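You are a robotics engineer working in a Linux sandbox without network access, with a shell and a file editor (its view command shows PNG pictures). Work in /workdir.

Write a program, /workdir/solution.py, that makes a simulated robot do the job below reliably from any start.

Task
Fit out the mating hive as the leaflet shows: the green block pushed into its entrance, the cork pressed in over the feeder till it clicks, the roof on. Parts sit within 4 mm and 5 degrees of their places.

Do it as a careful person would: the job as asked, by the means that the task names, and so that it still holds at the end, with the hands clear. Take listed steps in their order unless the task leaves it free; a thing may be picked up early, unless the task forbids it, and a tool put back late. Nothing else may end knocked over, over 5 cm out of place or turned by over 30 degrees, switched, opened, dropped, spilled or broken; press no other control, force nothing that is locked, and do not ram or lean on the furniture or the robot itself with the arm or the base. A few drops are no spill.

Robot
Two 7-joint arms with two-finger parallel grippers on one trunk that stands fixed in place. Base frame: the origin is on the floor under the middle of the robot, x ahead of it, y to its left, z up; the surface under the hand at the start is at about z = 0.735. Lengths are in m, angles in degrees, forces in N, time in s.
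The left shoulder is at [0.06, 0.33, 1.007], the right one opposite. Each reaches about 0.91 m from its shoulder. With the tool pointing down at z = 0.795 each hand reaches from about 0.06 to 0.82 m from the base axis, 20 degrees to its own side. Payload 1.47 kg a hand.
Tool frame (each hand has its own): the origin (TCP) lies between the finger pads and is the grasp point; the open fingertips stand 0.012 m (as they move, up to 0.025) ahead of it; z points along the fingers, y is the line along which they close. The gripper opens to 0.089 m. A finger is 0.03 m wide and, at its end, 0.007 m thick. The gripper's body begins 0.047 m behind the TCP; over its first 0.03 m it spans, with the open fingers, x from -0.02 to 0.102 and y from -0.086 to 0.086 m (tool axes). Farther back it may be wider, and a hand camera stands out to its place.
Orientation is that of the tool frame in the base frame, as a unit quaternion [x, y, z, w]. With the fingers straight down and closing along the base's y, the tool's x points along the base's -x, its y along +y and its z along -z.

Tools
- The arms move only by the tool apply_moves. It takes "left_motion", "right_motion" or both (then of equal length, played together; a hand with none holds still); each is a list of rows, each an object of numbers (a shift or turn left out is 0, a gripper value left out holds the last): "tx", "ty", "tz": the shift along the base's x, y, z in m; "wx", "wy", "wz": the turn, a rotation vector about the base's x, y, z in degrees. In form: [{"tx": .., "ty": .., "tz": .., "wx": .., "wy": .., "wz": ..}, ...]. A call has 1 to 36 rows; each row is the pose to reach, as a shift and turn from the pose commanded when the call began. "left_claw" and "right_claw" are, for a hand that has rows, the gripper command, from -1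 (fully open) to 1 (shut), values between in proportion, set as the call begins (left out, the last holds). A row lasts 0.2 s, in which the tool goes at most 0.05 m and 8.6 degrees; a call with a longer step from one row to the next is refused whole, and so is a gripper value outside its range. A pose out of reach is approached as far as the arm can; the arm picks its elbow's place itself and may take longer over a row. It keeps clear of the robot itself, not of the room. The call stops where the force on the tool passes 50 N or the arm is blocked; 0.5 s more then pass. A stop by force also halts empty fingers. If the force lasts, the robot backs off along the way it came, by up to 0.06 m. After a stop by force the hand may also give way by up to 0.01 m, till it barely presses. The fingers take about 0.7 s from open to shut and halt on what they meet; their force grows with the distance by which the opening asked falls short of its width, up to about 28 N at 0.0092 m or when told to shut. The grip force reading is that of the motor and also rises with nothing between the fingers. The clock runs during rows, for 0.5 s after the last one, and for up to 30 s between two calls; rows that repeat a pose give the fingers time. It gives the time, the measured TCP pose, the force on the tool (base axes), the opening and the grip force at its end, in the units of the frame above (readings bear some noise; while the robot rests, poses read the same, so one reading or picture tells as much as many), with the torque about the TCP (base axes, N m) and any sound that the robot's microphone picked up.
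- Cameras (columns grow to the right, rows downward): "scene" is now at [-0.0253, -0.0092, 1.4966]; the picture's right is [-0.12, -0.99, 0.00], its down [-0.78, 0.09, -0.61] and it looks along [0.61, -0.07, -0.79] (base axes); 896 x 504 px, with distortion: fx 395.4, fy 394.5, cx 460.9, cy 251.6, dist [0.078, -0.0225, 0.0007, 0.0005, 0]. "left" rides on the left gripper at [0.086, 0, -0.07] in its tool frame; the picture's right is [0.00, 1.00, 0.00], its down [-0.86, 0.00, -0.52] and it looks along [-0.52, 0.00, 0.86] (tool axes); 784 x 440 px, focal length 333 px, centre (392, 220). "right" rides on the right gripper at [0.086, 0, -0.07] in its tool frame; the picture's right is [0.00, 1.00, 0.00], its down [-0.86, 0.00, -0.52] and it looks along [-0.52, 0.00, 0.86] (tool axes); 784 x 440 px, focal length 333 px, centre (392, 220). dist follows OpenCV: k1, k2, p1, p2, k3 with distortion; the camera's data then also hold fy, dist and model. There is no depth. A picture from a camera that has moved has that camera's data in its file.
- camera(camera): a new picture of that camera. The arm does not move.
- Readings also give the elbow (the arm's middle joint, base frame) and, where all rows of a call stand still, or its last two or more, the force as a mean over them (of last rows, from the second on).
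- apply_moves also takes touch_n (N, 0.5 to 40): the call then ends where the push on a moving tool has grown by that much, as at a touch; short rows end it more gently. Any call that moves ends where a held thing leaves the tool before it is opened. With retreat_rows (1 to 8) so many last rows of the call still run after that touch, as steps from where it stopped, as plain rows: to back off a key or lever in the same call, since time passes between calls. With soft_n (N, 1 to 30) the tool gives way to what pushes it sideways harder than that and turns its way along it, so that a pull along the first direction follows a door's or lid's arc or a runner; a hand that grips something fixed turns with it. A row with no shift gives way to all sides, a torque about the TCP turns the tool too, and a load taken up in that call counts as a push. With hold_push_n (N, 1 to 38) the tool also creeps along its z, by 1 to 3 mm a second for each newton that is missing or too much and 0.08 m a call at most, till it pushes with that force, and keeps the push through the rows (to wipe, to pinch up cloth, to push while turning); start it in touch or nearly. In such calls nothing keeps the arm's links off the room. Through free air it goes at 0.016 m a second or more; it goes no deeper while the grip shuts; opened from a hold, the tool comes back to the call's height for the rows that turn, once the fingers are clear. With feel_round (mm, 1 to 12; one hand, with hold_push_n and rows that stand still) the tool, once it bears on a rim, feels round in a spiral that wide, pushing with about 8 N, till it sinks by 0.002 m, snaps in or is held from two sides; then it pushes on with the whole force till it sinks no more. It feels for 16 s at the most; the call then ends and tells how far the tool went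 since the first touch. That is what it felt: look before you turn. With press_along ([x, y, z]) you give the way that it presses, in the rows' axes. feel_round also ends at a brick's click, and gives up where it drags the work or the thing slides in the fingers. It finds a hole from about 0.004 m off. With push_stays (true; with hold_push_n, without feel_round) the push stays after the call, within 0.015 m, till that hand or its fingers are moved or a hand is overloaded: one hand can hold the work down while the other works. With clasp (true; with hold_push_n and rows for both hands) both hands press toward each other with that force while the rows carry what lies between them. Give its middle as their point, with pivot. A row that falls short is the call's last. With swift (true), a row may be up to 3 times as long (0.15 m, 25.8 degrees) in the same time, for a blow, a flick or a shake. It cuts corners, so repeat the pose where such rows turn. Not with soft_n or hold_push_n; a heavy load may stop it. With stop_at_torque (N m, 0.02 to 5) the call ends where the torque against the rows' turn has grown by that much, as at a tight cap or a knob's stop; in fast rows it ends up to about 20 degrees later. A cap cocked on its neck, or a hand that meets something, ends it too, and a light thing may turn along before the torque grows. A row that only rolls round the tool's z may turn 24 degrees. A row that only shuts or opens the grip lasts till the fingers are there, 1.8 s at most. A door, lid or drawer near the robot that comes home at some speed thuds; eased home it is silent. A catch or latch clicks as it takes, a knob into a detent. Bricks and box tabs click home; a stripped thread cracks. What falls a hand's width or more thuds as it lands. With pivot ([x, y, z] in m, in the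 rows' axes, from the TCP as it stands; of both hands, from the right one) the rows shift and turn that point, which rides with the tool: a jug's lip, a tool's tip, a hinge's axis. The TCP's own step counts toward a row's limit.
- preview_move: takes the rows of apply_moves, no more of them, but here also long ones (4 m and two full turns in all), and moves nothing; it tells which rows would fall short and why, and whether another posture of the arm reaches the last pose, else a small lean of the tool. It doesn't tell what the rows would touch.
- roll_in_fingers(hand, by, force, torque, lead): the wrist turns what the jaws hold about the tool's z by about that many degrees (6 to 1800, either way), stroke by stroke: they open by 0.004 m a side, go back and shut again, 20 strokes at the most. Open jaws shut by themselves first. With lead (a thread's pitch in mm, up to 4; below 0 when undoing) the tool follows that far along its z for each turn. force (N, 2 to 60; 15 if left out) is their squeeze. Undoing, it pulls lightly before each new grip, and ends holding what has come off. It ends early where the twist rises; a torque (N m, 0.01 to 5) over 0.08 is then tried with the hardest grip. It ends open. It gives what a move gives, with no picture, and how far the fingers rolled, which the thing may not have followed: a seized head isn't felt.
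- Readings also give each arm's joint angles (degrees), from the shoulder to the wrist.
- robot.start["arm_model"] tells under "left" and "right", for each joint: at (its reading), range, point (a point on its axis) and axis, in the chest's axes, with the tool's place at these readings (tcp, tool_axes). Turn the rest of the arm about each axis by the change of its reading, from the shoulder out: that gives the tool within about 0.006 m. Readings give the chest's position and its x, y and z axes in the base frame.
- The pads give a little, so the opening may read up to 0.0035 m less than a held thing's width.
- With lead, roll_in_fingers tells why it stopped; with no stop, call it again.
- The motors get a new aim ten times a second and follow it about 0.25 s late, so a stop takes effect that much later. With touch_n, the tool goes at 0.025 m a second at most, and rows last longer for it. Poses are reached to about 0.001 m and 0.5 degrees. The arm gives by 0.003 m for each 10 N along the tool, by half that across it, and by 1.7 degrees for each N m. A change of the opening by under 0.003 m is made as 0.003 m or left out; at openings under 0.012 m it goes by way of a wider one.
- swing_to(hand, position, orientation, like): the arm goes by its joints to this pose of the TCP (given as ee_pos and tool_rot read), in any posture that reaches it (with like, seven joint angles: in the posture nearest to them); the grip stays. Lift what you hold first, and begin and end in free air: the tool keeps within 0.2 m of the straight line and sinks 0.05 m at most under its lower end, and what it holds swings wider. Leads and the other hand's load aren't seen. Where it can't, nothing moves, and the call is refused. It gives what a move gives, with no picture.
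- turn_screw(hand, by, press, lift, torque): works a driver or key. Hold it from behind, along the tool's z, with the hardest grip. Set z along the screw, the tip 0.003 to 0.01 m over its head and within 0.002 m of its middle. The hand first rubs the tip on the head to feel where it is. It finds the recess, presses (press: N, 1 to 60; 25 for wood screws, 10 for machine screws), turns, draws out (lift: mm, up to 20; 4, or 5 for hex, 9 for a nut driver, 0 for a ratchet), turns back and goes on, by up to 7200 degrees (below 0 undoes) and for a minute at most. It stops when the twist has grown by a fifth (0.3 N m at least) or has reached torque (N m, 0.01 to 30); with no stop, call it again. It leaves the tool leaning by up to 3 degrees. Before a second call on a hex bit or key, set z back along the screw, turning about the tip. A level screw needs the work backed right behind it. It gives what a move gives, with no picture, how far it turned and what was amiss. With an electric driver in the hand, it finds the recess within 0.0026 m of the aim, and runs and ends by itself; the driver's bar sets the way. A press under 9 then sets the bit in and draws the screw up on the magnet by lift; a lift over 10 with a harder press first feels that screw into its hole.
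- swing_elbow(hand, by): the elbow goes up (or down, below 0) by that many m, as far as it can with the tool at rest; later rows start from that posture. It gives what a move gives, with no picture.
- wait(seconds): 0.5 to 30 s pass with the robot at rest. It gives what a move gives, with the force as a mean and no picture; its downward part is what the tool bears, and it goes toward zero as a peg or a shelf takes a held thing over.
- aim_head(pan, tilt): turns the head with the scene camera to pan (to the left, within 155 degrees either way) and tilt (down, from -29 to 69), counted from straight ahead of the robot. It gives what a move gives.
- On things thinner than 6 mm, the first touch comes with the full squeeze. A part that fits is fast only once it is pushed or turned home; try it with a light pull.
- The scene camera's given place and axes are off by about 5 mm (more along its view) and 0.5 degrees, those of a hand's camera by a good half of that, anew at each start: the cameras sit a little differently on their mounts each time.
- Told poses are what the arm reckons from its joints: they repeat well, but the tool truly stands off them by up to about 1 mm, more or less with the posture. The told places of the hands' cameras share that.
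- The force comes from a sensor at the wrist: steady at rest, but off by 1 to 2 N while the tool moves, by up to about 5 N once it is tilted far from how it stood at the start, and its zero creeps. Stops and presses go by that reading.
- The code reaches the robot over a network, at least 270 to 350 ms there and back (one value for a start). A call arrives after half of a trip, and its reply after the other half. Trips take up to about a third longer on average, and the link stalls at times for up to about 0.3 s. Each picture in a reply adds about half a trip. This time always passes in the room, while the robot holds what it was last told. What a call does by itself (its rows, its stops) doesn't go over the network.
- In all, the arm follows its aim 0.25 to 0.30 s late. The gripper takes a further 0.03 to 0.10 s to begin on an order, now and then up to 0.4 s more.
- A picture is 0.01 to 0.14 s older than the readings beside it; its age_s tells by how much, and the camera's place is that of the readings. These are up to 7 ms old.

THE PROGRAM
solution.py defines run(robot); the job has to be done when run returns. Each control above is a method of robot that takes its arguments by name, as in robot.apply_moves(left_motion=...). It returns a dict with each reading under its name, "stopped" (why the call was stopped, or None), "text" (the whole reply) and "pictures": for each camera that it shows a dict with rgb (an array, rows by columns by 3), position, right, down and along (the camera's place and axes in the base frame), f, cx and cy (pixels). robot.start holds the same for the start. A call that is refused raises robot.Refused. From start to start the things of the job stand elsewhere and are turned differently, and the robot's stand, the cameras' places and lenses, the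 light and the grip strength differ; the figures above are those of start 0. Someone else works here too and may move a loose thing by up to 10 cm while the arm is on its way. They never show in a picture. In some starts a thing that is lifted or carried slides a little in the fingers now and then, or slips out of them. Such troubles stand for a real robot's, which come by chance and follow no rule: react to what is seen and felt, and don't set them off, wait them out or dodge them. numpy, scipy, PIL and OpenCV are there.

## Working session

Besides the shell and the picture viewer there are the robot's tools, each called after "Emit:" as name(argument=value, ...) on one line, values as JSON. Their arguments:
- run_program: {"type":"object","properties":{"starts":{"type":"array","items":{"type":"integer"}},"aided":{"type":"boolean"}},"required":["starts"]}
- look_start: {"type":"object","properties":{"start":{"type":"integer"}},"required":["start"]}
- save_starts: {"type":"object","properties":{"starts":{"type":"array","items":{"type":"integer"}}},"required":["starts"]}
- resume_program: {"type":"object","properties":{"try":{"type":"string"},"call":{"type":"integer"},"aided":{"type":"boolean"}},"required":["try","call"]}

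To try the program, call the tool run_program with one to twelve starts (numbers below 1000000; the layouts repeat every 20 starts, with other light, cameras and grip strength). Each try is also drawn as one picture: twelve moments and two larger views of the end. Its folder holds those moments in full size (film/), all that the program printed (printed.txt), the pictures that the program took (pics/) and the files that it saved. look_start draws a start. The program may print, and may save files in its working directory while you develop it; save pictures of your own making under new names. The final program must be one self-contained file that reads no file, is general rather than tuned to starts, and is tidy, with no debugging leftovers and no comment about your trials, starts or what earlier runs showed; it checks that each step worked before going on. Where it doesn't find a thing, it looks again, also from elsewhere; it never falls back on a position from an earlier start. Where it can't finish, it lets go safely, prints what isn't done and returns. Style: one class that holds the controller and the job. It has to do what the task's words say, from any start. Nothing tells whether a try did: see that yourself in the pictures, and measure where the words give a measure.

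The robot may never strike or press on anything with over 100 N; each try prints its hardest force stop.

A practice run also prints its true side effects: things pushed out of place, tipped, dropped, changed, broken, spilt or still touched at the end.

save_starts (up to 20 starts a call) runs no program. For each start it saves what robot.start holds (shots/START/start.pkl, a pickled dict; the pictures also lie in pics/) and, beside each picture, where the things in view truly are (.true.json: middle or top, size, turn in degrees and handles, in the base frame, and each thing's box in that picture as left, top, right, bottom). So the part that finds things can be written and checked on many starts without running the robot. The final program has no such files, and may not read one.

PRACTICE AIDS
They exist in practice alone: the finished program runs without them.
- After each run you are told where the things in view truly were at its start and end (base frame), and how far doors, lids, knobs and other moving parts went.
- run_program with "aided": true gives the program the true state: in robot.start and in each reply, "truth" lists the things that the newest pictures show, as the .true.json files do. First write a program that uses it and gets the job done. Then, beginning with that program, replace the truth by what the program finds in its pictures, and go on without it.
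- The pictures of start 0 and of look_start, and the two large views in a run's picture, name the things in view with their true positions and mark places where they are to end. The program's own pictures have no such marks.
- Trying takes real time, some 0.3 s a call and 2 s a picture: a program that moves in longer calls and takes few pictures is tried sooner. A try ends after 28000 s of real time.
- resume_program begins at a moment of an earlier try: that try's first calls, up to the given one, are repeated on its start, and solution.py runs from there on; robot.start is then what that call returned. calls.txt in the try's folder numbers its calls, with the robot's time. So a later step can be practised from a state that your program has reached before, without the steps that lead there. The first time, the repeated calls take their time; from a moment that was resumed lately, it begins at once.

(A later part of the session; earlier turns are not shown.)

```bash
cd /workdir/dev; ls; wc -l src/*
```

```text
base.py
build.sh
c1.pkl
c1.py
c2.py
calls.py
col.pkl
col.py
drv.py
e1.py
e2.py
e3.py
ed.py
held.pkl
heldset.py
kin.py
lg.py
m1.pkl
m1.py
m2.py
m3.pkl
m3.py
m4.py
m5.pkl
m5.py
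m6.py
meas.py
mont.py
near.py
o1.txt
o2.txt
r.sh
rec.py
reg.py
rp.py
rs.py
snap.py
sol.py
src
src_v1
src_v14
st.py
t1.py
t2.py
t3.py
t4.py
t5.py
tr.py
x.py
  135 src/10_geometry.py
  130 src/20_shapes.py
  376 src/30_vision.py
  169 src/40_reach.py
  819 src/50_job.py
 1629 total
```

```bash
cd /workdir/dev; cat src/10_geometry.py src/20_shapes.py
```

```text
"""Fits out the mating hive: entrance block, queen excluder, feeder, frames, crown board, cork, roof.

Every thing has a model made of convex solids. The models are matched to the pictures to find the
things, and they are used to choose grasps that leave room for the hand. Lengths are in mm, angles
in degrees, forces in N; a pose is a 4 x 4 matrix.
"""
from contextlib import suppress
from functools import cache
from itertools import combinations, islice, product
from types import SimpleNamespace as Record

import cv2
import numpy as np
from numpy.linalg import inv, norm
from scipy.spatial import ConvexHull
from scipy.spatial.transform import Rotation


# ---------------------------------------------------------------- geometry

def pose(shift=(0, 0, 0), turn=(0, 0, 0)):
    """The pose with this origin and this rotation vector."""
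    matrix = np.eye(4)
    matrix[:3, :3] = cv2.Rodrigues(np.radians(turn, dtype=float))[0]
    matrix[:3, 3] = shift
    return matrix


def shifted(x=0, y=0, z=0):
    return pose((x, y, z))


def turned(x=0, y=0, z=0):
    return pose(turn=(x, y, z))


def turn_of(matrix):
    return Rotation.from_matrix(matrix[:3, :3]).as_rotvec(degrees=True)


def yaw_of(matrix):
    return np.degrees(np.arctan2(matrix[1, 0], matrix[0, 0]))


def slant(matrix):
    """The angle between a pose's z axis and the vertical."""
    return np.degrees(np.arccos(np.clip(matrix[2, 2], -1, 1)))


def apart(a, b):
    """The distance and the angle between two poses."""
    return norm(a[:3, 3] - b[:3, 3]), norm(turn_of(inv(a) @ b))


def near(a, b, distance, angle):
    return bool(norm(a[:3, 3] - b[:3, 3]) < distance and apart(a, b)[1] < angle)


def changed(record, **fields):
    return Record(**{**vars(record), **fields})


def carried(matrix, points):
    return np.asarray(points, float) @ matrix[:3, :3].T + matrix[:3, 3]


def unit(vectors):
    return vectors / (norm(vectors, axis=-1, keepdims=True) + 1e-12)


def box(x, y, z):
    """Corners of a box; each extent is a pair of limits or a half width."""
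    return np.array(list(product(*[(-e, e) if np.isscalar(e) else e for e in (x, y, z)])), float)


def drum(radius, z, x=0):
    """Corners of an upright cylinder between the two heights z."""
    angles = np.radians(np.arange(0, 360, 15))
    return np.array([(x + radius * np.cos(a), radius * np.sin(a), h) for a in angles for h in z])


def make_shape(solids, spacing=3.0):
    """Turns (colour, corners) solids into face planes and points along the edges."""
    planes, colours, owner, points, tangents = [], [], [], [], []
    for index, (colour, corners) in enumerate(solids):
        faces = ConvexHull(corners).equations
        faces = faces[np.unique(faces.round(4) + 0.0, axis=0, return_index=True)[1]]
        planes += list(faces)
        colours += [list(COLOURS).index(colour)] * len(faces)
        owner += [index] * len(faces)
        on_face = np.abs(corners @ faces[:, :3].T + faces[:, 3]) < 1e-3
        for a, b in combinations(range(len(corners)), 2):
            if np.sum(on_face[a] & on_face[b]) >= 2:
                edge = corners[b] - corners[a]
                count = max(1, round(norm(edge) / spacing))
                points += [corners[a] + edge * (k + 0.5) / count for k in range(count)]
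                tangents += [unit(edge)] * count
    planes, corners = np.array(planes), np.vstack([corners for _, corners in solids])
    low, high = corners.min(0), corners.max(0)
    return Record(normals=planes[:, :3], offsets=-planes[:, 3], colours=np.array(colours),
                  owner=np.array(owner), first=np.searchsorted(owner, range(len(solids))),
                  points=np.array(points), tangents=np.array(tangents), corners=corners,
                  low=low, high=high, middle=(low + high) / 2)


def cast(shape, in_camera, rays):
    """Depth at which each camera ray meets the shape (or inf), and the face it meets (or -1)."""
    to_shape = inv(in_camera)
    origin, rays = to_shape[:3, 3], rays @ to_shape[:3, :3].T + 1e-9
    depth, face = np.full(len(rays), np.inf), np.full(len(rays), -1)
    bounds = np.sort([(shape.low - origin) / rays, (shape.high - origin) / rays], axis=0)
    near = np.flatnonzero(np.maximum(bounds[0].max(1), 0) < bounds[1].min(1))
    if len(near):
        slope = rays[near] @ shape.normals.T + 1e-12
        cross = (shape.offsets - shape.normals @ origin) / slope
        inward = np.where(slope < 0, cross, -np.inf)
        enter = np.maximum.reduceat(inward, shape.first, axis=1)
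        leave = np.minimum.reduceat(np.where(slope > 0, cross, np.inf), shape.first, axis=1)
        enter[(enter >= leave) | (enter <= 0)] = np.inf
        depth[near] = enter.min(1)
        face[near] = np.where(shape.owner == enter.argmin(1)[:, None], inward, -np.inf).argmax(1)
        face[np.isinf(depth)] = -1
    return depth, face


def room(points, shape, where, enough=25.0):
    """How far the nearest of the points keeps from a shape, up to `enough`."""
    local = (points - where[:3, 3]) @ where[:3, :3]
    local = local[np.all((local > shape.low - enough) & (local < shape.high + enough), axis=1)]
    if not len(local):
        return enough
    outside = np.maximum.reduceat(local @ shape.normals.T - shape.offsets, shape.first, axis=1)
    return min(enough, outside.min())


# ---------------------------------------------------------------- the things

# Mean and spread of each colour's tint: red over green, blue over green and lightness (see tint_of).
COLOURS = {
    "blue": ((-0.47, 0.54, 0.0), (0.11, 0.13, 1.3)),
    "red": ((1.9, -0.14, -1.0), (0.42, 0.14, 0.9)),
    "green": ((-0.93, -0.54, -0.7), (0.17, 0.14, 0.9)),
    "yellow": ((0.28, -1.39, -0.1), (0.09, 0.2, 0.9)),
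    "felt": ((-0.33, -0.01, -0.5), (0.07, 0.06, 0.45)),
    "pine": ((0.32, -0.48, 0.4), (0.08, 0.08, 1.1)),
    "ply": ((0.29, -0.44, -0.4), (0.07, 0.08, 1.0)),
    "beech": ((0.5, -0.43, -0.3), (0.07, 0.08, 1.0)),
    "cork": ((0.49, -0.48, 0.1), (0.07, 0.07, 0.8)),
    "wax": ((0.58, -1.3, -1.0), (0.12, 0.3, 0.8)),
    "steel": ((-0.06, 0.15, 0.2), (0.11, 0.14, 1.4)),
    "white": ((-0.04, 0.04, 0.7), (0.1, 0.1, 0.9)),
    "black": ((-0.05, 0.12, -1.5), (0.1, 0.1, 0.5)),
    "hole": ((0.3, -0.15, -1.7), (0.3, 0.18, 0.55)),
    "table": ((0.34, -0.15, -0.8), (0.08, 0.06, 0.45)),
}
COLOUR_MEANS, COLOUR_SPREADS = np.transpose(list(COLOURS.values()), (1, 0, 2))

TABLE = 735
# The hive's x runs toward the feeder's bay, and the entrance is in the wall at -y.
RIM, LEDGE, FLOOR = 126, 118, 12
ENTRANCE_X, RAILS_X, FEEDER_X, HOLE_X = -35, 45, 76.5, 77
HIVE_NOTCHES = (19, -15, -49, -83)
RACK_NOTCHES = (63, 21, -21, -63)


def hive_solids():
    door = (ENTRANCE_X - 25, ENTRANCE_X + 25)
    solids = [("ply", box(114, 68, (0, FLOOR))),
              ("yellow", box((-85, 15), (-108, -68), (0, FLOOR))),
              ("blue", box((-114, door[0]), (-68, -52), (FLOOR, 102))),
              ("blue", box(door, (-68, -52), (31, 102))),
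              ("blue", box((door[1], 114), (-68, -52), (FLOOR, 102))),
              ("blue", box(114, (52, 68), (FLOOR, 102)))]
    teeth = np.reshape(sorted([-107, 107] + [x + e for x in HIVE_NOTCHES for e in (-9, 9)]), (-1, 2))
    for side in (-1, 1):
        ledge = (52 * side, 61 * side)
        solids += [("blue", box((102 * side, 114 * side), 52, (FLOOR, 102))),
                   ("blue", box((107 * side, 114 * side), 61, (102, RIM))),
                   ("blue", box(114, (61 * side, 68 * side), (102, RIM))),
                   ("ply", box((102 * side, 107 * side), 52, (102, LEDGE)))]
        solids += [("ply", box((RAILS_X + 3 * s, RAILS_X + 6.5 * s), (47 * side, 52 * side), (FLOOR, 102)))
                   for s in (-1, 1)]
        solids += [("ply", np.vstack([box((a, b), ledge, (102, LEDGE - 2)),
                                      box((a + 2, b - 2), ledge, [LEDGE])])) for a, b in teeth]
    return solids


def frame_solids():
    return [("pine", box(8, 60, (-14, 0))), ("pine", box(7, 40.5, (-96, -91))),
            ("pine", box(7, (-47, -40.5), (-96, -14))), ("pine", box(7, (40.5, 47), (-96, -14))),
            ("wax", box(1, 40.5, (-91, -14)))]


def excluder_solids():
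    return [("steel", box(2, 51, (-103, 0)))]


def rack_solids():
    solids = [("beech", box((-88, 131), 66, (0, 10)))]
    teeth = np.reshape(sorted([-87, 87] + [x + e for x in RACK_NOTCHES for e in (-10.5, 10.5)]), (-1, 2))
    for side in (-1, 1):
        rail = (52 * side, 66 * side)
        solids += [("beech", box(87, rail, (85, 100))),
                   ("beech", box((109 + 4.5 * side, 109 + 14 * side), 45, (10, 35)))]
        solids += [("beech", box(tuple(x), rail, (100, 104))) for x in teeth]
        solids += [("beech", box(tuple(x), rail, (10, 85))) for x in teeth[[0, -1]]]
    return solids


def feeder_solids():
    solids = [("red", box(20, 47, (0, 3))), ("white", box(20, 5, (58, 102)))]
    for side in (-1, 1):
        solids += [("red", box((20 * side, 23 * side), 50, (0, 102))),
                   ("red", box(20, (47 * side, 50 * side), (0, 102)))]
    return solids


def block_solids():
    return [("green", np.vstack([box(29, (-19, 3), (0.9, 21.1)), box(29, (-18.1, 2.1), (0, 22))])),
            ("green", np.vstack([box(24, (2, 17.5), (0, 18)), box(22, [19], (1.5, 16.5))]))]


def board_solids():
    return [("pine", box(106, 60, (0, 6))), ("beech", box(40, 9, (6, 24))),
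            ("hole", drum(11, (1, 6.02), HOLE_X))]


def cork_solids():
    return [("cork", np.vstack([drum(15, (6, 22.5)), drum(13.6, [24])])), ("cork", drum(10.5, (0, 6)))]


def roof_solids():
    solids = [("white", np.vstack([box(123, 77, (0, 34)), box(123, [0], [58])])),
              ("white", box(128, 9, (60, 82)))]
    return solids + [("felt", np.vstack([box(128, [0], (59, 63)), box(128, [y], (33.5, 37.5))]))
                     for y in (-83, 83)]


def leaflet_solids():
    return [("white", np.vstack([box(210, (-97, -92), [4]), box(210, (53, 58), [265])]))]


def fingertip(opening):
    """How far the fingertips stand ahead of the TCP; the fingers swing on links 55 long."""
    return np.sqrt(55 ** 2 - (opening / 2 - 8.9) ** 2) - 30.5


def finger_solids(opening):
    """For each finger its pad, plate, rib, joint and link; the link's knuckle swings out as the fingers shut."""
    out, back = 54.5 - 0.133 * opening, -65 - 0.18 * opening
    link = np.vstack([box(9, (8, 22), [-50]), box(9, [out], (back - 3, back + 5)), box(9, [out - 28], [back - 20])])
    pieces = (box(15.2, (0.4, 2), (-38, -0.5)), box(16.3, (2, 6.9), (-37, -2.7)),
              box(10.8, (6.9, 12), (-45, -11)), box(17, (5, 19), (-54, -38)), link)
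    return [("black", (corners + (0, opening / 2, fingertip(opening))) * (1, side, 1))
            for side in (-1, 1) for corners in pieces]


def wrist_solids():
    """The gripper's body, the wrist and its bulge behind it, and the hand camera on its bracket."""
    return [("white", np.vstack([box(20, 50, [-47]), box(25, 52, [-85]), drum(37, [-150])])),
            ("white", drum(39, (-290, -150))),
            ("white", box((-54, -20), 19, (-150, -82))),
            ("black", np.vstack([box([20], 22, (-110, -67)), box([97], 15, (-100, -66)),
                                 box([105], 15, (-95, -82))]))]
```

```bash
cd /workdir/dev; cat src/30_vision.py
```

```text
# ---------------------------------------------------------------- vision

# How far a pose may be off, along and about x, y and z.
STANDING = (30, 30, 0.5, 0.08, 0.08, 10)
FLAT = (30, 30, 0.01, 0.01, 0.01, 0.01)
SEATED = (1, 1, 1, 0.5, 0.5, 0.7)
ANYHOW = (8, 8, 8, 8, 8, 8)


def tint_of(rgb):
    """Red over green and blue over green, both made independent of the exposure, and the lightness."""
    level = np.log((np.clip(rgb, 0, 255) + 12) / (275 - np.clip(rgb, 0, 255)))
    light = level.mean(-1, keepdims=True)
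    return np.concatenate([(level[..., ::2] - level[..., 1:2]) * np.exp(-light / 4), light], -1)


def likeness(tint, colour):
    """From 0 to 1: how well a tint suits a colour, given by name or by index."""
    index = list(COLOURS).index(colour) if isinstance(colour, str) else colour
    distance = np.sum(((tint - COLOUR_MEANS[index]) / COLOUR_SPREADS[index]) ** 2, -1)
    return 1 / (1 + (distance / 6) ** 3)


def make_view(picture):
    """A picture as a pinhole view. `hiders` lists the (shape, pose) pairs that may stand in the way."""
    where = np.eye(4)
    axes = np.column_stack([picture["right"], picture["down"], picture["along"]])
    where[:3, :3], where[:3, 3] = Rotation.from_matrix(axes).as_matrix(), 1000 * np.array(picture["position"])
    focal = np.array([picture["f"], picture.get("fy", picture["f"])])
    centre = np.array([picture["cx"], picture["cy"]]) - 0.5
    rgb = np.asarray(picture["rgb"], np.float32)
    if picture.get("dist") is not None:
        lens = np.array([[focal[0], 0, centre[0]], [0, focal[1], centre[1]], [0, 0, 1]])
        rgb = cv2.undistort(rgb, lens, np.array(picture["dist"], float))
    return Record(told=where, pose=where, focal=focal, centre=centre, rgb=cv2.GaussianBlur(rgb, (0, 0), 0.6),
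                  size=np.array(rgb.shape[1::-1]), cast=np.zeros(3), hiders=[])


def project(view, points):
    return points[..., :2] / np.maximum(points[..., 2:], 1) * view.focal + view.centre


def rays_through(view, pixels):
    return np.column_stack([(pixels - view.centre) / view.focal, np.ones(len(pixels))])


def on_level(view, pixels, height):
    """Where the rays through these pixels come down to a height."""
    rays = rays_through(view, pixels) @ view.pose[:3, :3].T
    return view.pose[:3, 3] + rays * (height - view.pose[2, 3]) / np.minimum(rays[:, 2:], -1e-3)


def inside(view, pixels, border=0):
    return np.all((pixels >= border) & (pixels <= view.size - 1 - border), axis=-1)


def sample(view, pixels):
    return cv2.remap(view.rgb, pixels.astype(np.float32), None, cv2.INTER_CUBIC, borderMode=cv2.BORDER_REPLICATE)


def pixel_grid(low, high, step):
    return np.stack(np.meshgrid(*[np.arange(a, b + step / 2, step) for a, b in zip(low, high)]), -1)


def colour_cast(view):
    """By how much this camera's tints are off, judged by the wood of the table."""
    pixels = pixel_grid((0, 0), view.size - 1, 4)
    tint = tint_of(sample(view, pixels)).reshape(-1, 3)
    spots = on_level(view, pixels.reshape(-1, 2), TABLE)
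    off = tint[np.all(np.abs(spots[:, :2] - (480, -150)) < (220, 550), axis=1)] - COLOURS["table"][0]
    return np.median(off[np.all(np.abs(off) < (0.27, 0.21, 1.0), axis=1)], axis=0)


def known_scene(view, pixels):
    """Depth and colour of the nearest of the view's hiders at each pixel; beyond them lies the table."""
    rays, to_camera = rays_through(view, pixels), inv(view.pose)
    depths, colours = np.full(len(pixels), np.inf), np.full(len(pixels), list(COLOURS).index("table"))
    for shape, where in view.hiders:
        depth, face = cast(shape, to_camera @ where, rays)
        nearer = depth < depths
        depths[nearer], colours[nearer] = depth[nearer], shape.colours[face[nearer]]
    return depths, colours


def depth_of(view, pixels):
    return known_scene(view, pixels)[0]


def expected_edges(view, shape, in_camera):
    """The edge points of a shape that should show plainly, with the faces on their two sides."""
    points = carried(in_camera, shape.points)
    index = np.flatnonzero((points[:, 2] > 20) & inside(view, project(view, points), 5))
    pixels, depth = project(view, points[index]), points[index, 2]
    along = unit(project(view, points[index] + 0.1 * shape.tangents[index] @ in_camera[:3, :3].T) - pixels)
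    across = along[:, ::-1] * (-1, 1)
    hits = [cast(shape, in_camera, rays_through(view, pixels + step * across)) for step in (-1.5, -0.03, 0.03, 1.5)]
    faces = np.array([face for _, face in hits])
    colours, normals = np.where(faces < 0, -1, shape.colours[faces]), shape.normals[faces]
    same = (colours[1:] == colours[:-1]) & ((faces[1:] < 0) | (np.sum(normals[1:] * normals[:-1], -1) > 0.6))
    upward = normals @ (view.pose @ in_camera)[2, :3]
    lighter = upward[3] - upward[0]
    plain = (same[0] & same[2] & (faces[1] != faces[2]) & (np.minimum(hits[1][0], hits[2][0]) > depth - 1)
             & ((colours[0] != colours[3]) | (np.abs(lighter) > 0.5)))
    for step in (-3, 3):
        plain[plain] = depth_of(view, (pixels + step * across)[plain]) > depth[plain] - 2
    return Record(points=shape.points[index[plain]], pixels=pixels[plain], along=along[plain],
                  across=across[plain], colours=colours[[0, 3]][:, plain], lighter=lighter[plain])


def find_edges(view, shape, in_camera, reach):
    """Looks up to `reach` pixels across each expected edge for a step between the right colours."""
    edges = expected_edges(view, shape, in_camera)
    edges.strength = np.zeros(len(edges.pixels))
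    if not len(edges.pixels):
        return edges
    steps = np.arange(-reach - 2.5, reach + 2.6, 0.5)
    line = edges.pixels[:, None] + steps[:, None] * edges.across[:, None]
    rgb = np.mean([sample(view, line + k * edges.along[:, None]) for k in (-1.5, -0.5, 0.5, 1.5)], axis=0)
    tint = tint_of(rgb) - view.cast
    before, after, steps = tint[:, :-8], tint[:, 8:], steps[4:-4]
    slope = norm(rgb[:, 5:-3] - rgb[:, 3:-5] + (rgb[:, 6:-2] - rgb[:, 2:-6]) / 2, axis=2) / 2
    first, second = edges.colours[:, :, None]
    suits = (np.where(first < 0, 1 - 0.7 * likeness(before, second), likeness(before, first))
             * np.where(second < 0, 1 - 0.7 * likeness(after, first), likeness(after, second))
             * ((first != second) | ((after - before)[..., 2] * edges.lighter[:, None] > 0)))
    peak = np.pad((slope[:, 1:-1] >= slope[:, 2:]) & (slope[:, 1:-1] > slope[:, :-2]), ((0, 0), (1, 1)))
    strength = peak * np.clip((slope - 3) / (slope + 12), 0, 1) * suits ** 0.4
    best = np.clip((strength * np.exp(-0.4 * (steps / reach) ** 2)).argmax(1), 1, len(steps) - 2)
    rows = np.arange(len(best))
    left, top, right = (slope[rows, best + k] for k in (-1, 0, 1))
    offset = steps[best] + 0.25 * np.clip((left - right) / (left - 2 * top + right - 1e-9), -1, 1)
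    edges.pixels = edges.pixels + offset[:, None] * edges.across
    edges.strength = strength[rows, best]
    return edges


def unknown(start, spread):
    """A pose to be fitted; `spread` tells how far it may shift along and turn about its own axes."""
    return Record(start=start, pose=start, spread=np.array(spread, float))


def chained(links):
    matrix = np.eye(4)
    for link in links:
        matrix = matrix @ getattr(link, "pose", link)
    return matrix


def edge_errors(unknowns, view, chain, edges):
    """The edges' errors in pixels, and how these change with the unknown poses."""
    points = carried(chained(chain), edges.points)
    errors = np.sum((project(view, points) - edges.pixels) * edges.across, axis=1)
    pull = edges.across * view.focal / points[:, 2:]
    pull = np.column_stack([pull, -np.sum(pull * points[:, :2], axis=1) / points[:, 2]])
    slopes = np.zeros((len(points), 6 * len(unknowns)))
    for (slot, item), (place, link) in product(enumerate(unknowns), enumerate(chain, 1)):
        if link is item:
            local = pull @ chained(chain[:place])[:3, :3]
            lever = carried(chained(chain[place:]), edges.points)
            slopes[:, 6 * slot:6 * slot + 6] = np.hstack([local, np.radians(np.cross(lever, local))])
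    return errors, slopes


def adjust(unknowns, sightings, reaches=(8, 4, 2, 2)):
    """Moves the unknown poses till the models lie on the pictures' edges.

    A sighting is (view, shape, chain); the product of its chain of poses and unknowns is
    the shape's pose in the camera. Gives, for each, the share and the number of edge points met.
    """
    stiffness = np.concatenate([item.spread for item in unknowns]) ** -2.0
    for reach in reaches:
        found = [find_edges(view, shape, chained(chain), reach) for view, shape, chain in sightings]
        for scale in reach * np.array([0.8, 0.5, 0.35, 0.25, 0.25]):
            drift = [inv(item.start) @ item.pose for item in unknowns]
            gradient = stiffness * np.concatenate([np.r_[d[:3, 3], turn_of(d)] for d in drift])
            curvature, met = np.diag(stiffness), []
            for (view, _, chain), edges in zip(sightings, found):
                errors, slopes = edge_errors(unknowns, view, chain, edges)
                weights = 2 * edges.strength ** 2 / (1 + (errors / scale) ** 2) ** 2
                curvature += slopes.T @ (slopes * weights[:, None])
                gradient += slopes.T @ (errors * weights)
                met.append((np.abs(errors) < 1) & (edges.strength > 0.15))
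            steps = -np.linalg.solve(curvature, gradient).reshape(-1, 6)
            for item, step in zip(unknowns, steps):
                item.pose = item.pose @ pose(step[:3], step[3:])
    return [Record(share=m.sum() / max(len(m), 1), count=int(m.sum()), expected=len(m)) for m in met]


def colour_match(view, shape, where):
    """How well the picture has the shape's colours where it should show (0 to 1), and how much of it shows."""
    in_camera = inv(view.pose) @ where
    corners = np.clip(project(view, carried(in_camera, shape.corners)), -view.size / 2, 1.5 * view.size)
    pixels = pixel_grid(corners.min(0), corners.max(0), max(np.ptp(corners, axis=0).max() / 45, 0.5)).reshape(-1, 2)
    depth, face = cast(shape, in_camera, rays_through(view, pixels))
    shows = (face >= 0) & inside(view, pixels) & (depth < depth_of(view, pixels) + 1)
    if shows.sum() < 10:
        return 0.0, 0.0
    tint = tint_of(sample(view, pixels[None, shows]))[0] - view.cast
    return likeness(tint, shape.colours[face[shows]]).mean(), shows.sum() / np.sum(face >= 0)


def patches(view, colour):
    """Middles of the patches of a colour that known things don't account for, the largest first."""
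    pixels = pixel_grid((0, 0), view.size - 2, 2)
    mask = likeness(tint_of(sample(view, pixels)) - view.cast, colour) > 0.5
    known = np.zeros(mask.shape, np.uint8)
    known[mask] = np.isfinite(depth_of(view, pixels[mask]))
    mask = (mask & (cv2.dilate(known, np.ones((3, 3))) == 0)).astype(np.uint8)
    mask = cv2.morphologyEx(mask, cv2.MORPH_OPEN, np.ones((2, 2)))
    _, _, stats, middles = cv2.connectedComponentsWithStats(cv2.morphologyEx(mask, cv2.MORPH_CLOSE, np.ones((5, 5))))
    areas = 4 * stats[1:, cv2.CC_STAT_AREA]
    return [(2 * middles[1 + k], areas[k]) for k in np.argsort(-areas)]


def distinct(poses, distance, angle):
    chosen = []
    for where in poses:
        if not any(near(where, other, distance, angle) for other in chosen):
            chosen.append(where)
    return chosen


def standing_poses(view, shape, colour, yaws):
    """Rough poses at which the shape, standing on the table, covers patches of its colour."""
    results, tried = [], []
    for pixel, area in patches(view, colour):
        spot = on_level(view, pixel[None], TABLE + shape.middle[2])[0]
        size = norm(shape.high - shape.low) / 2
        radius = size * view.focal[0] / carried(inv(view.pose), spot)[2]
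        if area < 0.02 * radius ** 2 or norm(spot[:2]) > 1100 or any(norm(spot - s) < size / 2 for s in tried):
            continue
        tried.append(spot)
        step = radius / 15
        window = pixel_grid(pixel - 19 * step, pixel + 19 * step, step)
        field = pixel_grid(pixel - 31 * step, pixel + 31 * step, step)
        tint = tint_of(sample(view, field)) - view.cast
        free = inside(view, field) & np.isinf(depth_of(view, field.reshape(-1, 2))).reshape(field.shape[:2])
        gains = {c: ((likeness(tint, c) - 0.5) * free).astype(np.float32) for c in set(shape.colours)}
        rays = rays_through(view, window.reshape(-1, 2))
        for yaw in yaws:
            standing = turned(z=yaw) @ pose(-shape.middle)
            face = cast(shape, inv(view.pose) @ pose(spot) @ standing, rays)[1].reshape(window.shape[:2])
            drawn = np.where(face < 0, -1, shape.colours[face])
            score = sum(cv2.matchTemplate(gain, (drawn == c).astype(np.float32), cv2.TM_CCORR)
                        for c, gain in gains.items())
            _, best, _, corner = cv2.minMaxLoc(score)
            moved = on_level(view, (pixel + (np.array(corner) - 12) * step)[None], spot[2])[0]
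            results.append((best, pose(moved) @ standing))
        if len(tried) == 5:
            break
    return distinct([where for score, where in sorted(results, key=lambda result: -result[0]) if score > 0], 30, 25)[:4]


def levelled(shape, start, spread):
    """The chain for fitting a shape whose spread is given about its middle, with z along the vertical."""
    level = pose(carried(start, shape.middle), (0, 0, yaw_of(start)))
    return [unknown(level, spread), inv(level) @ start]


def match(views, shape, start, spread=STANDING, reaches=(10, 6, 3, 2)):
    """Fits a shape from a rough pose and rates how well the pictures bear it out."""
    chain = levelled(shape, start, spread)
    found = adjust(chain[:1], [(view, shape, [inv(view.pose)] + chain) for view in views], reaches)
    count, expected = np.sum([(f.count, f.expected) for f in found], axis=0)
    colours, shown = np.transpose([colour_match(view, shape, chained(chain)) for view in views])
    return Record(pose=chained(chain), count=count, expected=expected, share=count / max(expected, 1),
                  colour=colours @ shown / (shown.sum() + 1e-9), shown=shown.max())


def vagueness(view, shape, where, spread):
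    """How uncertain a fit of the shape in this view would be in its worst direction."""
    chain = [inv(view.pose)] + levelled(shape, where, spread)
    slopes = edge_errors(chain[1:2], view, chain, expected_edges(view, shape, chained(chain)))[1]
    return np.sqrt(np.diag(inv(slopes.T @ slopes + np.diag(chain[1].spread ** -2.0))).max())


def best_of(results):
    return max(results, key=lambda r: r.share * r.colour * r.shown ** 0.3, default=None)


def right_way_round(views, shape, result):
    """A match, or the one half a turn from it where the pictures speak clearly for that."""
    other = match(views, shape, result.pose @ turned(z=180))
    return other if 3 * other.count - other.expected > 3 * result.count - result.expected + 10 else result


def skin_of(shape, random, count=220):
    """Points strewn over what shows of a shape from six sides, with their faces and the area of each."""
    size = shape.high - shape.low
    area = 2 * np.sum(np.prod(size) / size) / count
    points, faces = [], []
    for axis, side in product(range(3), (-1, 1)):
        eye = shape.middle + 1e4 * side * np.eye(3)[axis]
        rays = random.uniform(shape.low, shape.high, (int(np.prod(size) / size[axis] / area) + 1, 3)) - eye
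        depth, face = cast(shape, pose(-eye), rays)
        points.append(eye + rays[face >= 0] * depth[face >= 0, None])
        faces.append(face[face >= 0])
    return np.vstack(points) - shape.middle, np.concatenate(faces), area


def evidence_in(view, colours):
    """Maps of half the size: the known things' depth, and how much better than theirs each colour suits."""
    pixels = pixel_grid((0, 0), view.size - 2, 2)
    tint = tint_of(sample(view, pixels)) - view.cast
    depth, known = (values.reshape(pixels.shape[:2]) for values in known_scene(view, pixels.reshape(-1, 2)))
    explained = np.maximum(likeness(tint, known), 0.35)
    spots = on_level(view, pixels.reshape(-1, 2), TABLE + 60).reshape(*pixels.shape[:2], 3)
    on_table = np.all(np.abs(spots[..., :2] - (500, -100)) < (330, 620), axis=-1)
    gains = np.array([(likeness(tint, colour) - explained) * on_table for colour in colours])
    return Record(depth=depth, gains=np.pad(gains[:, 1:-1, 1:-1], ((0, 0), (1, 1), (1, 1))))


def tumbled_poses(views, shape, around, radius):
    """Rough poses, in any attitude and within `radius` of a point, that explain what else is in the views."""
    random = np.random.default_rng(0)
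    points, faces, area = skin_of(shape, random)
    colours, kinds = np.unique(shape.colours[faces], return_inverse=True)
    maps = [evidence_in(view, colours) for view in views]

    def worth(middles, turns):
        axes = turns.as_matrix().transpose(0, 2, 1)
        spots, normals = points @ axes + middles[:, None], shape.normals[faces] @ axes
        sunk = np.maximum(TABLE - 2 - spots[..., 2].min(1), 0) + np.maximum(norm(middles - around, axis=1) - radius, 0)
        total = -40 * area * sunk / 10
        for view, evidence in zip(views, maps):
            local = (spots - view.pose[:3, 3]) @ view.pose[:3, :3]
            facing = np.maximum(-np.sum(normals @ view.pose[:3, :3] * unit(local), axis=-1), 0)
            column, row = np.clip(project(view, local) / 2 + 0.5, 0, view.size // 2 - 1).astype(int).transpose(2, 0, 1)
            shows = local[..., 2] < evidence.depth[row, column] + 2
            total += area * np.sum(evidence.gains[kinds, row, column] * facing * shows, axis=1)
        return total

    middles = []
    for view, evidence in zip(views, maps):
        pixels = 2 * np.argwhere(cv2.blur(evidence.gains.max(0), (3, 3)) > 0.3)[:, ::-1]
        pixels = pixels[random.integers(len(pixels), size=20000)] if len(pixels) else pixels
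        middles.append(on_level(view, pixels, TABLE + 170 * random.random((len(pixels), 1)) ** 1.5))
    middles = random.permutation(np.vstack(middles))
    middles = middles[norm(middles - around, axis=1) < radius][:8000]
    if not len(middles):
        return []
    rests = Rotation.create_group("O")
    turns = (Rotation.from_rotvec(random.normal(size=(len(middles), 3)) * (0.25, 0.25, 0))
             * Rotation.from_rotvec(random.random((len(middles), 1)) * (0, 0, np.pi / 2))
             * rests[random.integers(len(rests), size=len(middles))])
    scores = worth(middles, turns)
    for keep, step in zip((400, 300, 200, 150, 100, 80, 60, 60, 60, 60), np.geomspace(1, 0.15, 10)):
        parents = np.repeat(np.argsort(-scores)[:keep], 4000 // keep).reshape(-1, 4000 // keep)
        noise = random.normal(size=(*parents.shape, 6)) * step * (np.arange(parents.shape[1]) > 0)[:, None]
        middles = middles[parents.ravel()] + noise.reshape(-1, 6)[:, :3] * norm(shape.high - shape.low) / 12
        turns = Rotation.from_rotvec(0.25 * noise.reshape(-1, 6)[:, 3:]) * turns[parents.ravel()]
        scores = worth(middles, turns)
        best = scores.reshape(parents.shape).argmax(1) + np.arange(len(parents)) * parents.shape[1]
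        middles, turns, scores = middles[best], turns[best], scores[best]
    return distinct([pose(middles[k], turns[k].as_rotvec(degrees=True)) @ pose(-shape.middle)
                     for k in np.argsort(-scores) if scores[k] > 0], 12, 15)[:10]


def find_leaflet(views):
    """The pose at which the leaflet's foot and sides have white within them and the table without."""
    marks = [(x, 18 * side, side) for x in range(-180, 181, 72) for side in (-1, 1)]
    marks += [((210 - 18 * side) * end, up, side) for end in (-1, 1) for up in (40, 80, 120, 160) for side in (-1, 1)]
    across, up, side = np.transpose(marks)
    points = np.column_stack([across, 0.5 * up - 97, 0.866 * up + TABLE + 4])
    spots = np.pad(pixel_grid((500, -600), (1100, 400), 12).reshape(-1, 2), ((0, 0), (0, 1)))
    yaws = np.arange(-130, -49, 4)
    scores = np.zeros((len(yaws), len(spots)))
    for view in views:
        tint = tint_of(view.rgb) - view.cast
        paper = likeness(tint, "white") - likeness(tint, "table")
        for score, yaw in zip(scores, yaws):
            pixels = project(view, carried(inv(view.pose), carried(turned(z=yaw), points) + spots[:, None]))
            score += cv2.remap(paper, pixels.astype(np.float32), None, cv2.INTER_LINEAR) @ side
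    turn, spot = np.unravel_index(scores.argmax(), scores.shape)
    return pose(spots[spot] + (0, 0, TABLE), (0, 0, yaws[turn])) if scores.max() > 15 else None
```

```bash
cd /workdir/dev; cat src/40_reach.py
```

```text
# ---------------------------------------------------------------- the hand and its grips

OPEN = 88.8
MOST_LEAN = 52
SHOULDERS = {"left": np.array([60.0, 330, 1007]), "right": np.array([60.0, -330, 1007])}
CAMERA = shifted(86.3, 0, -70.1) @ turned(y=-31.17) @ turned(z=90)
DOWN = turned(y=180)
RACK_PLACES = {"excluder": shifted(109, 0, 113),
               **{f"frame {k}": shifted(x, 0, 114) for k, x in enumerate(RACK_NOTCHES, 1)}}


def raised(where, height):
    return shifted(z=height) @ where


def spun(where, angle):
    """A pose turned about the vertical through its own origin."""
    return pose(where[:3, 3], (0, 0, angle)) @ pose(-where[:3, 3]) @ where


def between(a, b, share):
    middle = a @ pose(turn=share * turn_of(inv(a) @ b))
    middle[:3, 3] = a[:3, 3] + share * (b[:3, 3] - a[:3, 3])
    return middle


def heading(tool):
    """The way along the table in which the hand camera looks."""
    return np.degrees(np.arctan2(-tool[0, 1], tool[1, 1]))


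def lean(tool):
    return 180 - slant(tool)


def bearing(side, tool):
    way = tool[:3, 3] - SHOULDERS[side]
    return np.degrees(np.arctan2(way[1], way[0]))


def twist(side, tool):
    """How far the wrist is rolled from the middle of its range."""
    return (heading(tool) - bearing(side, tool)) % 360 - 180


def stretch(side, tool):
    """The distance from the shoulder to the joint that bends the wrist; 649 is the straight arm."""
    way = carried(inv(tool), SHOULDERS[side])
    return np.hypot(way[2] + 247, norm(way[:2]) - 76)


def strain(side, tool):
    """How awkward a pose is for an arm; infinite where it is out of reach."""
    span, roll = stretch(side, tool), abs(twist(side, tool))
    if not 150 < span < 634 or roll > 168 or lean(tool) > MOST_LEAN:
        return np.inf
    return (max(span - 590, 0) / 25) ** 2 + (max(220 - span, 0) / 35) ** 2 + (roll / 150) ** 6


@cache
def finger_shape(opening):
    return make_shape(finger_solids(opening), 5.0)


@cache
def wrist_points():
    return make_shape(wrist_solids(), 9.0).points


@cache
def hand_corners():
    return np.vstack([corners for _, corners in finger_solids(OPEN) + finger_solids(0) + wrist_solids()])


def grips(point, across, width, opening, tilts=(0,), cost=0.0):
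    """Grips from above that shut along the direction `across` on a point 10 behind the fingertips."""
    return [Record(tool=pose(point) @ turned(z=across + flip) @ DOWN @ turned(y=tilt) @ shifted(z=10 - fingertip(width)),
                   width=width, opening=opening, cost=cost + (tilt / 30) ** 2, slanted=False)
            for flip in (-90, 90) for tilt in tilts]


def slanted_grips(point, across, width, opening, tilts=range(-180, 180, 15), backs=(0, 6, 12)):
    """Grips for a part that has fallen over, with the fingers stopping some way short of the point."""
    return [changed(grip, tool=grip.tool @ shifted(z=-back), cost=3 + back / 10, slanted=True)
            for grip in grips(point, across, width, opening, tilts) for back in backs]


def approach(tool, grip):
    """The pose from which the fingers go in for a grip, and to which they come back."""
    way = -tool[:3, 2] if grip.slanted else unit((0, 0, 1) - tool[:3, 1] * tool[2, 1])
    return pose(25 * way) @ tool


def wall_grips():
    tilts = (0, 15, 30, -15)
    found = [grips((x, 60 * side, RIM - 22), 90, 16, 40, tilts, abs(x) / 100)
             for side in (-1, 1) for x in (-65, -30, 0, 30)]
    return sum(found + [grips((108 * side, 0, RIM - 22), 0, 12, 40, tilts, 1) for side in (-1, 1)], [])


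def block_grips():
    by_ends = [grips((0, y, z), 0, 58, opening, (0, -8, -12, -16, -22, -28, 15, 30), (z - 15) / 6 + (80 - opening) / 20)
               for y in (-8, -17, -20) for z in (15, 19) for opening in (80, 68)]
    return sum(by_ends + [grips((0, 0, z), 90, 38, 50, (0, 15, 30), 1 + (z - 13) / 6) for z in (13, 18)], [])


def frame_grips():
    return sum([grips((0, y, 2 + tilt / 12), 0, 16, 28, [tilt], abs(y) / 15)
                for y in (0, -20, 20) for tilt in (0, 15, 30, 40)], [])


def cork_grips():
    return sum([grips((0, 0, 18.5 + tilt / 5), across, 30, 44, [tilt])
                for across in range(0, 180, 20) for tilt in (0, 15, 30)], [])


def rescue_grips(name):
    """Further grips for a part that doesn't stand upright. A frame is taken by a side bar, clear of the wax."""
    found = []
    if name == "block":
        found = [slanted_grips((0, -6, 11), 0, 58, 74), slanted_grips((0, 0, 10), 90, 38, 52)]
    elif name == "cork":
        found = [slanted_grips((0, 0, 14), across, 30, 44, backs=(4, 10)) for across in range(0, 180, 20)]
    elif name == "feeder":
        found = [slanted_grips((0, y, z), 0, 46, 62, backs=[0]) for y in (-35, 0, 35) for z in (15, 50, 87)]
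        found += [slanted_grips((0, 0, z), 90, 10, 30, (-50, -45, -40, 40, 45, 50), [0]) for z in (108, 111)]
    elif name.startswith("frame"):
        for y, z, side, tilt in product((-43.75, 43.75), (-55, -70), (-1, 1), (25, 35, 40, 45, 50, 55, 65)):
            back = 10 + (2.3 + 15.2 * np.cos(np.radians(tilt))) / np.sin(np.radians(tilt))
            found.append(slanted_grips((0, y, z), 90, 6.5, 20, [side * tilt], [back]))
    return sum(found, [])


def make_things():
    """All things by name, the parts in the leaflet's order.

    `seats` are a part's right poses in the hive and `turns` the yaws at which it looks the same.
    A thing that sits in another has that as its `base`, and its pose there as its `place`.
    `aside` is how far the hand has to move sideways to see past the part. A part that got lost
    has `last`, where its middle was, and is marked as `fallen` if it may lie anyhow.
    """
    def thing(name, solids, spacing, colour, handles=(), seat=None, turns=(0,), aside=0):
        return Record(name=name, solids=solids, shape=make_shape(solids, spacing), colour=colour,
                      grips=list(handles), rescue=rescue_grips(name), turns=turns, aside=aside,
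                      seats=[pose(seat, (0, 0, turn)) for turn in turns] if seat else [],
                      pose=None, base=None, place=None, last=None, fallen=False, fitted=False)

    things = {item.name: item for item in [
        thing("hive", hive_solids(), 4, "blue", wall_grips()),
        thing("rack", rack_solids(), 6, "pine"),
        thing("leaflet", leaflet_solids(), 8, "white"),
        thing("block", block_solids(), 2, "green", block_grips(), (ENTRANCE_X, -71.2, FLOOR)),
        thing("excluder", excluder_solids(), 2, "steel", grips((0, 0, -12), 0, 4, 22, (0, 10, 18, 30)),
              (RAILS_X, 0, FLOOR + 103), (0, 180)),
        thing("feeder", feeder_solids(), 3, "red", grips((0, 0, 88), 90, 10, 34, (0, 8)),
              (FEEDER_X, 0, FLOOR), (0, 180)),
        *[thing(f"frame {k}", frame_solids(), 2.5, "pine", frame_grips(), (x, 0, 116), (0, 180))
          for k, x in enumerate(HIVE_NOTCHES, 1)],
        thing("board", board_solids(), 3, "pine", grips((0, 0, 19), 90, 18, 40) + grips((0, 0, 22), 90, 18, 40, [15]),
              (0, 0, LEDGE), aside=90),
        thing("cork", cork_solids(), 2, "cork", cork_grips(), (HOLE_X, 0, LEDGE), range(0, 360, 20)),
        thing("roof", roof_solids(), 5, "felt",
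              grips((0, 0, 75), 90, 18, 44) + grips((0, 0, 78), 90, 18, 44, (-15, 15)),
              (0, 0, RIM - 14), (0, 180), aside=130)]}
    for name, place in RACK_PLACES.items():
        things[name].base, things[name].place = things["rack"], place
    return things
```

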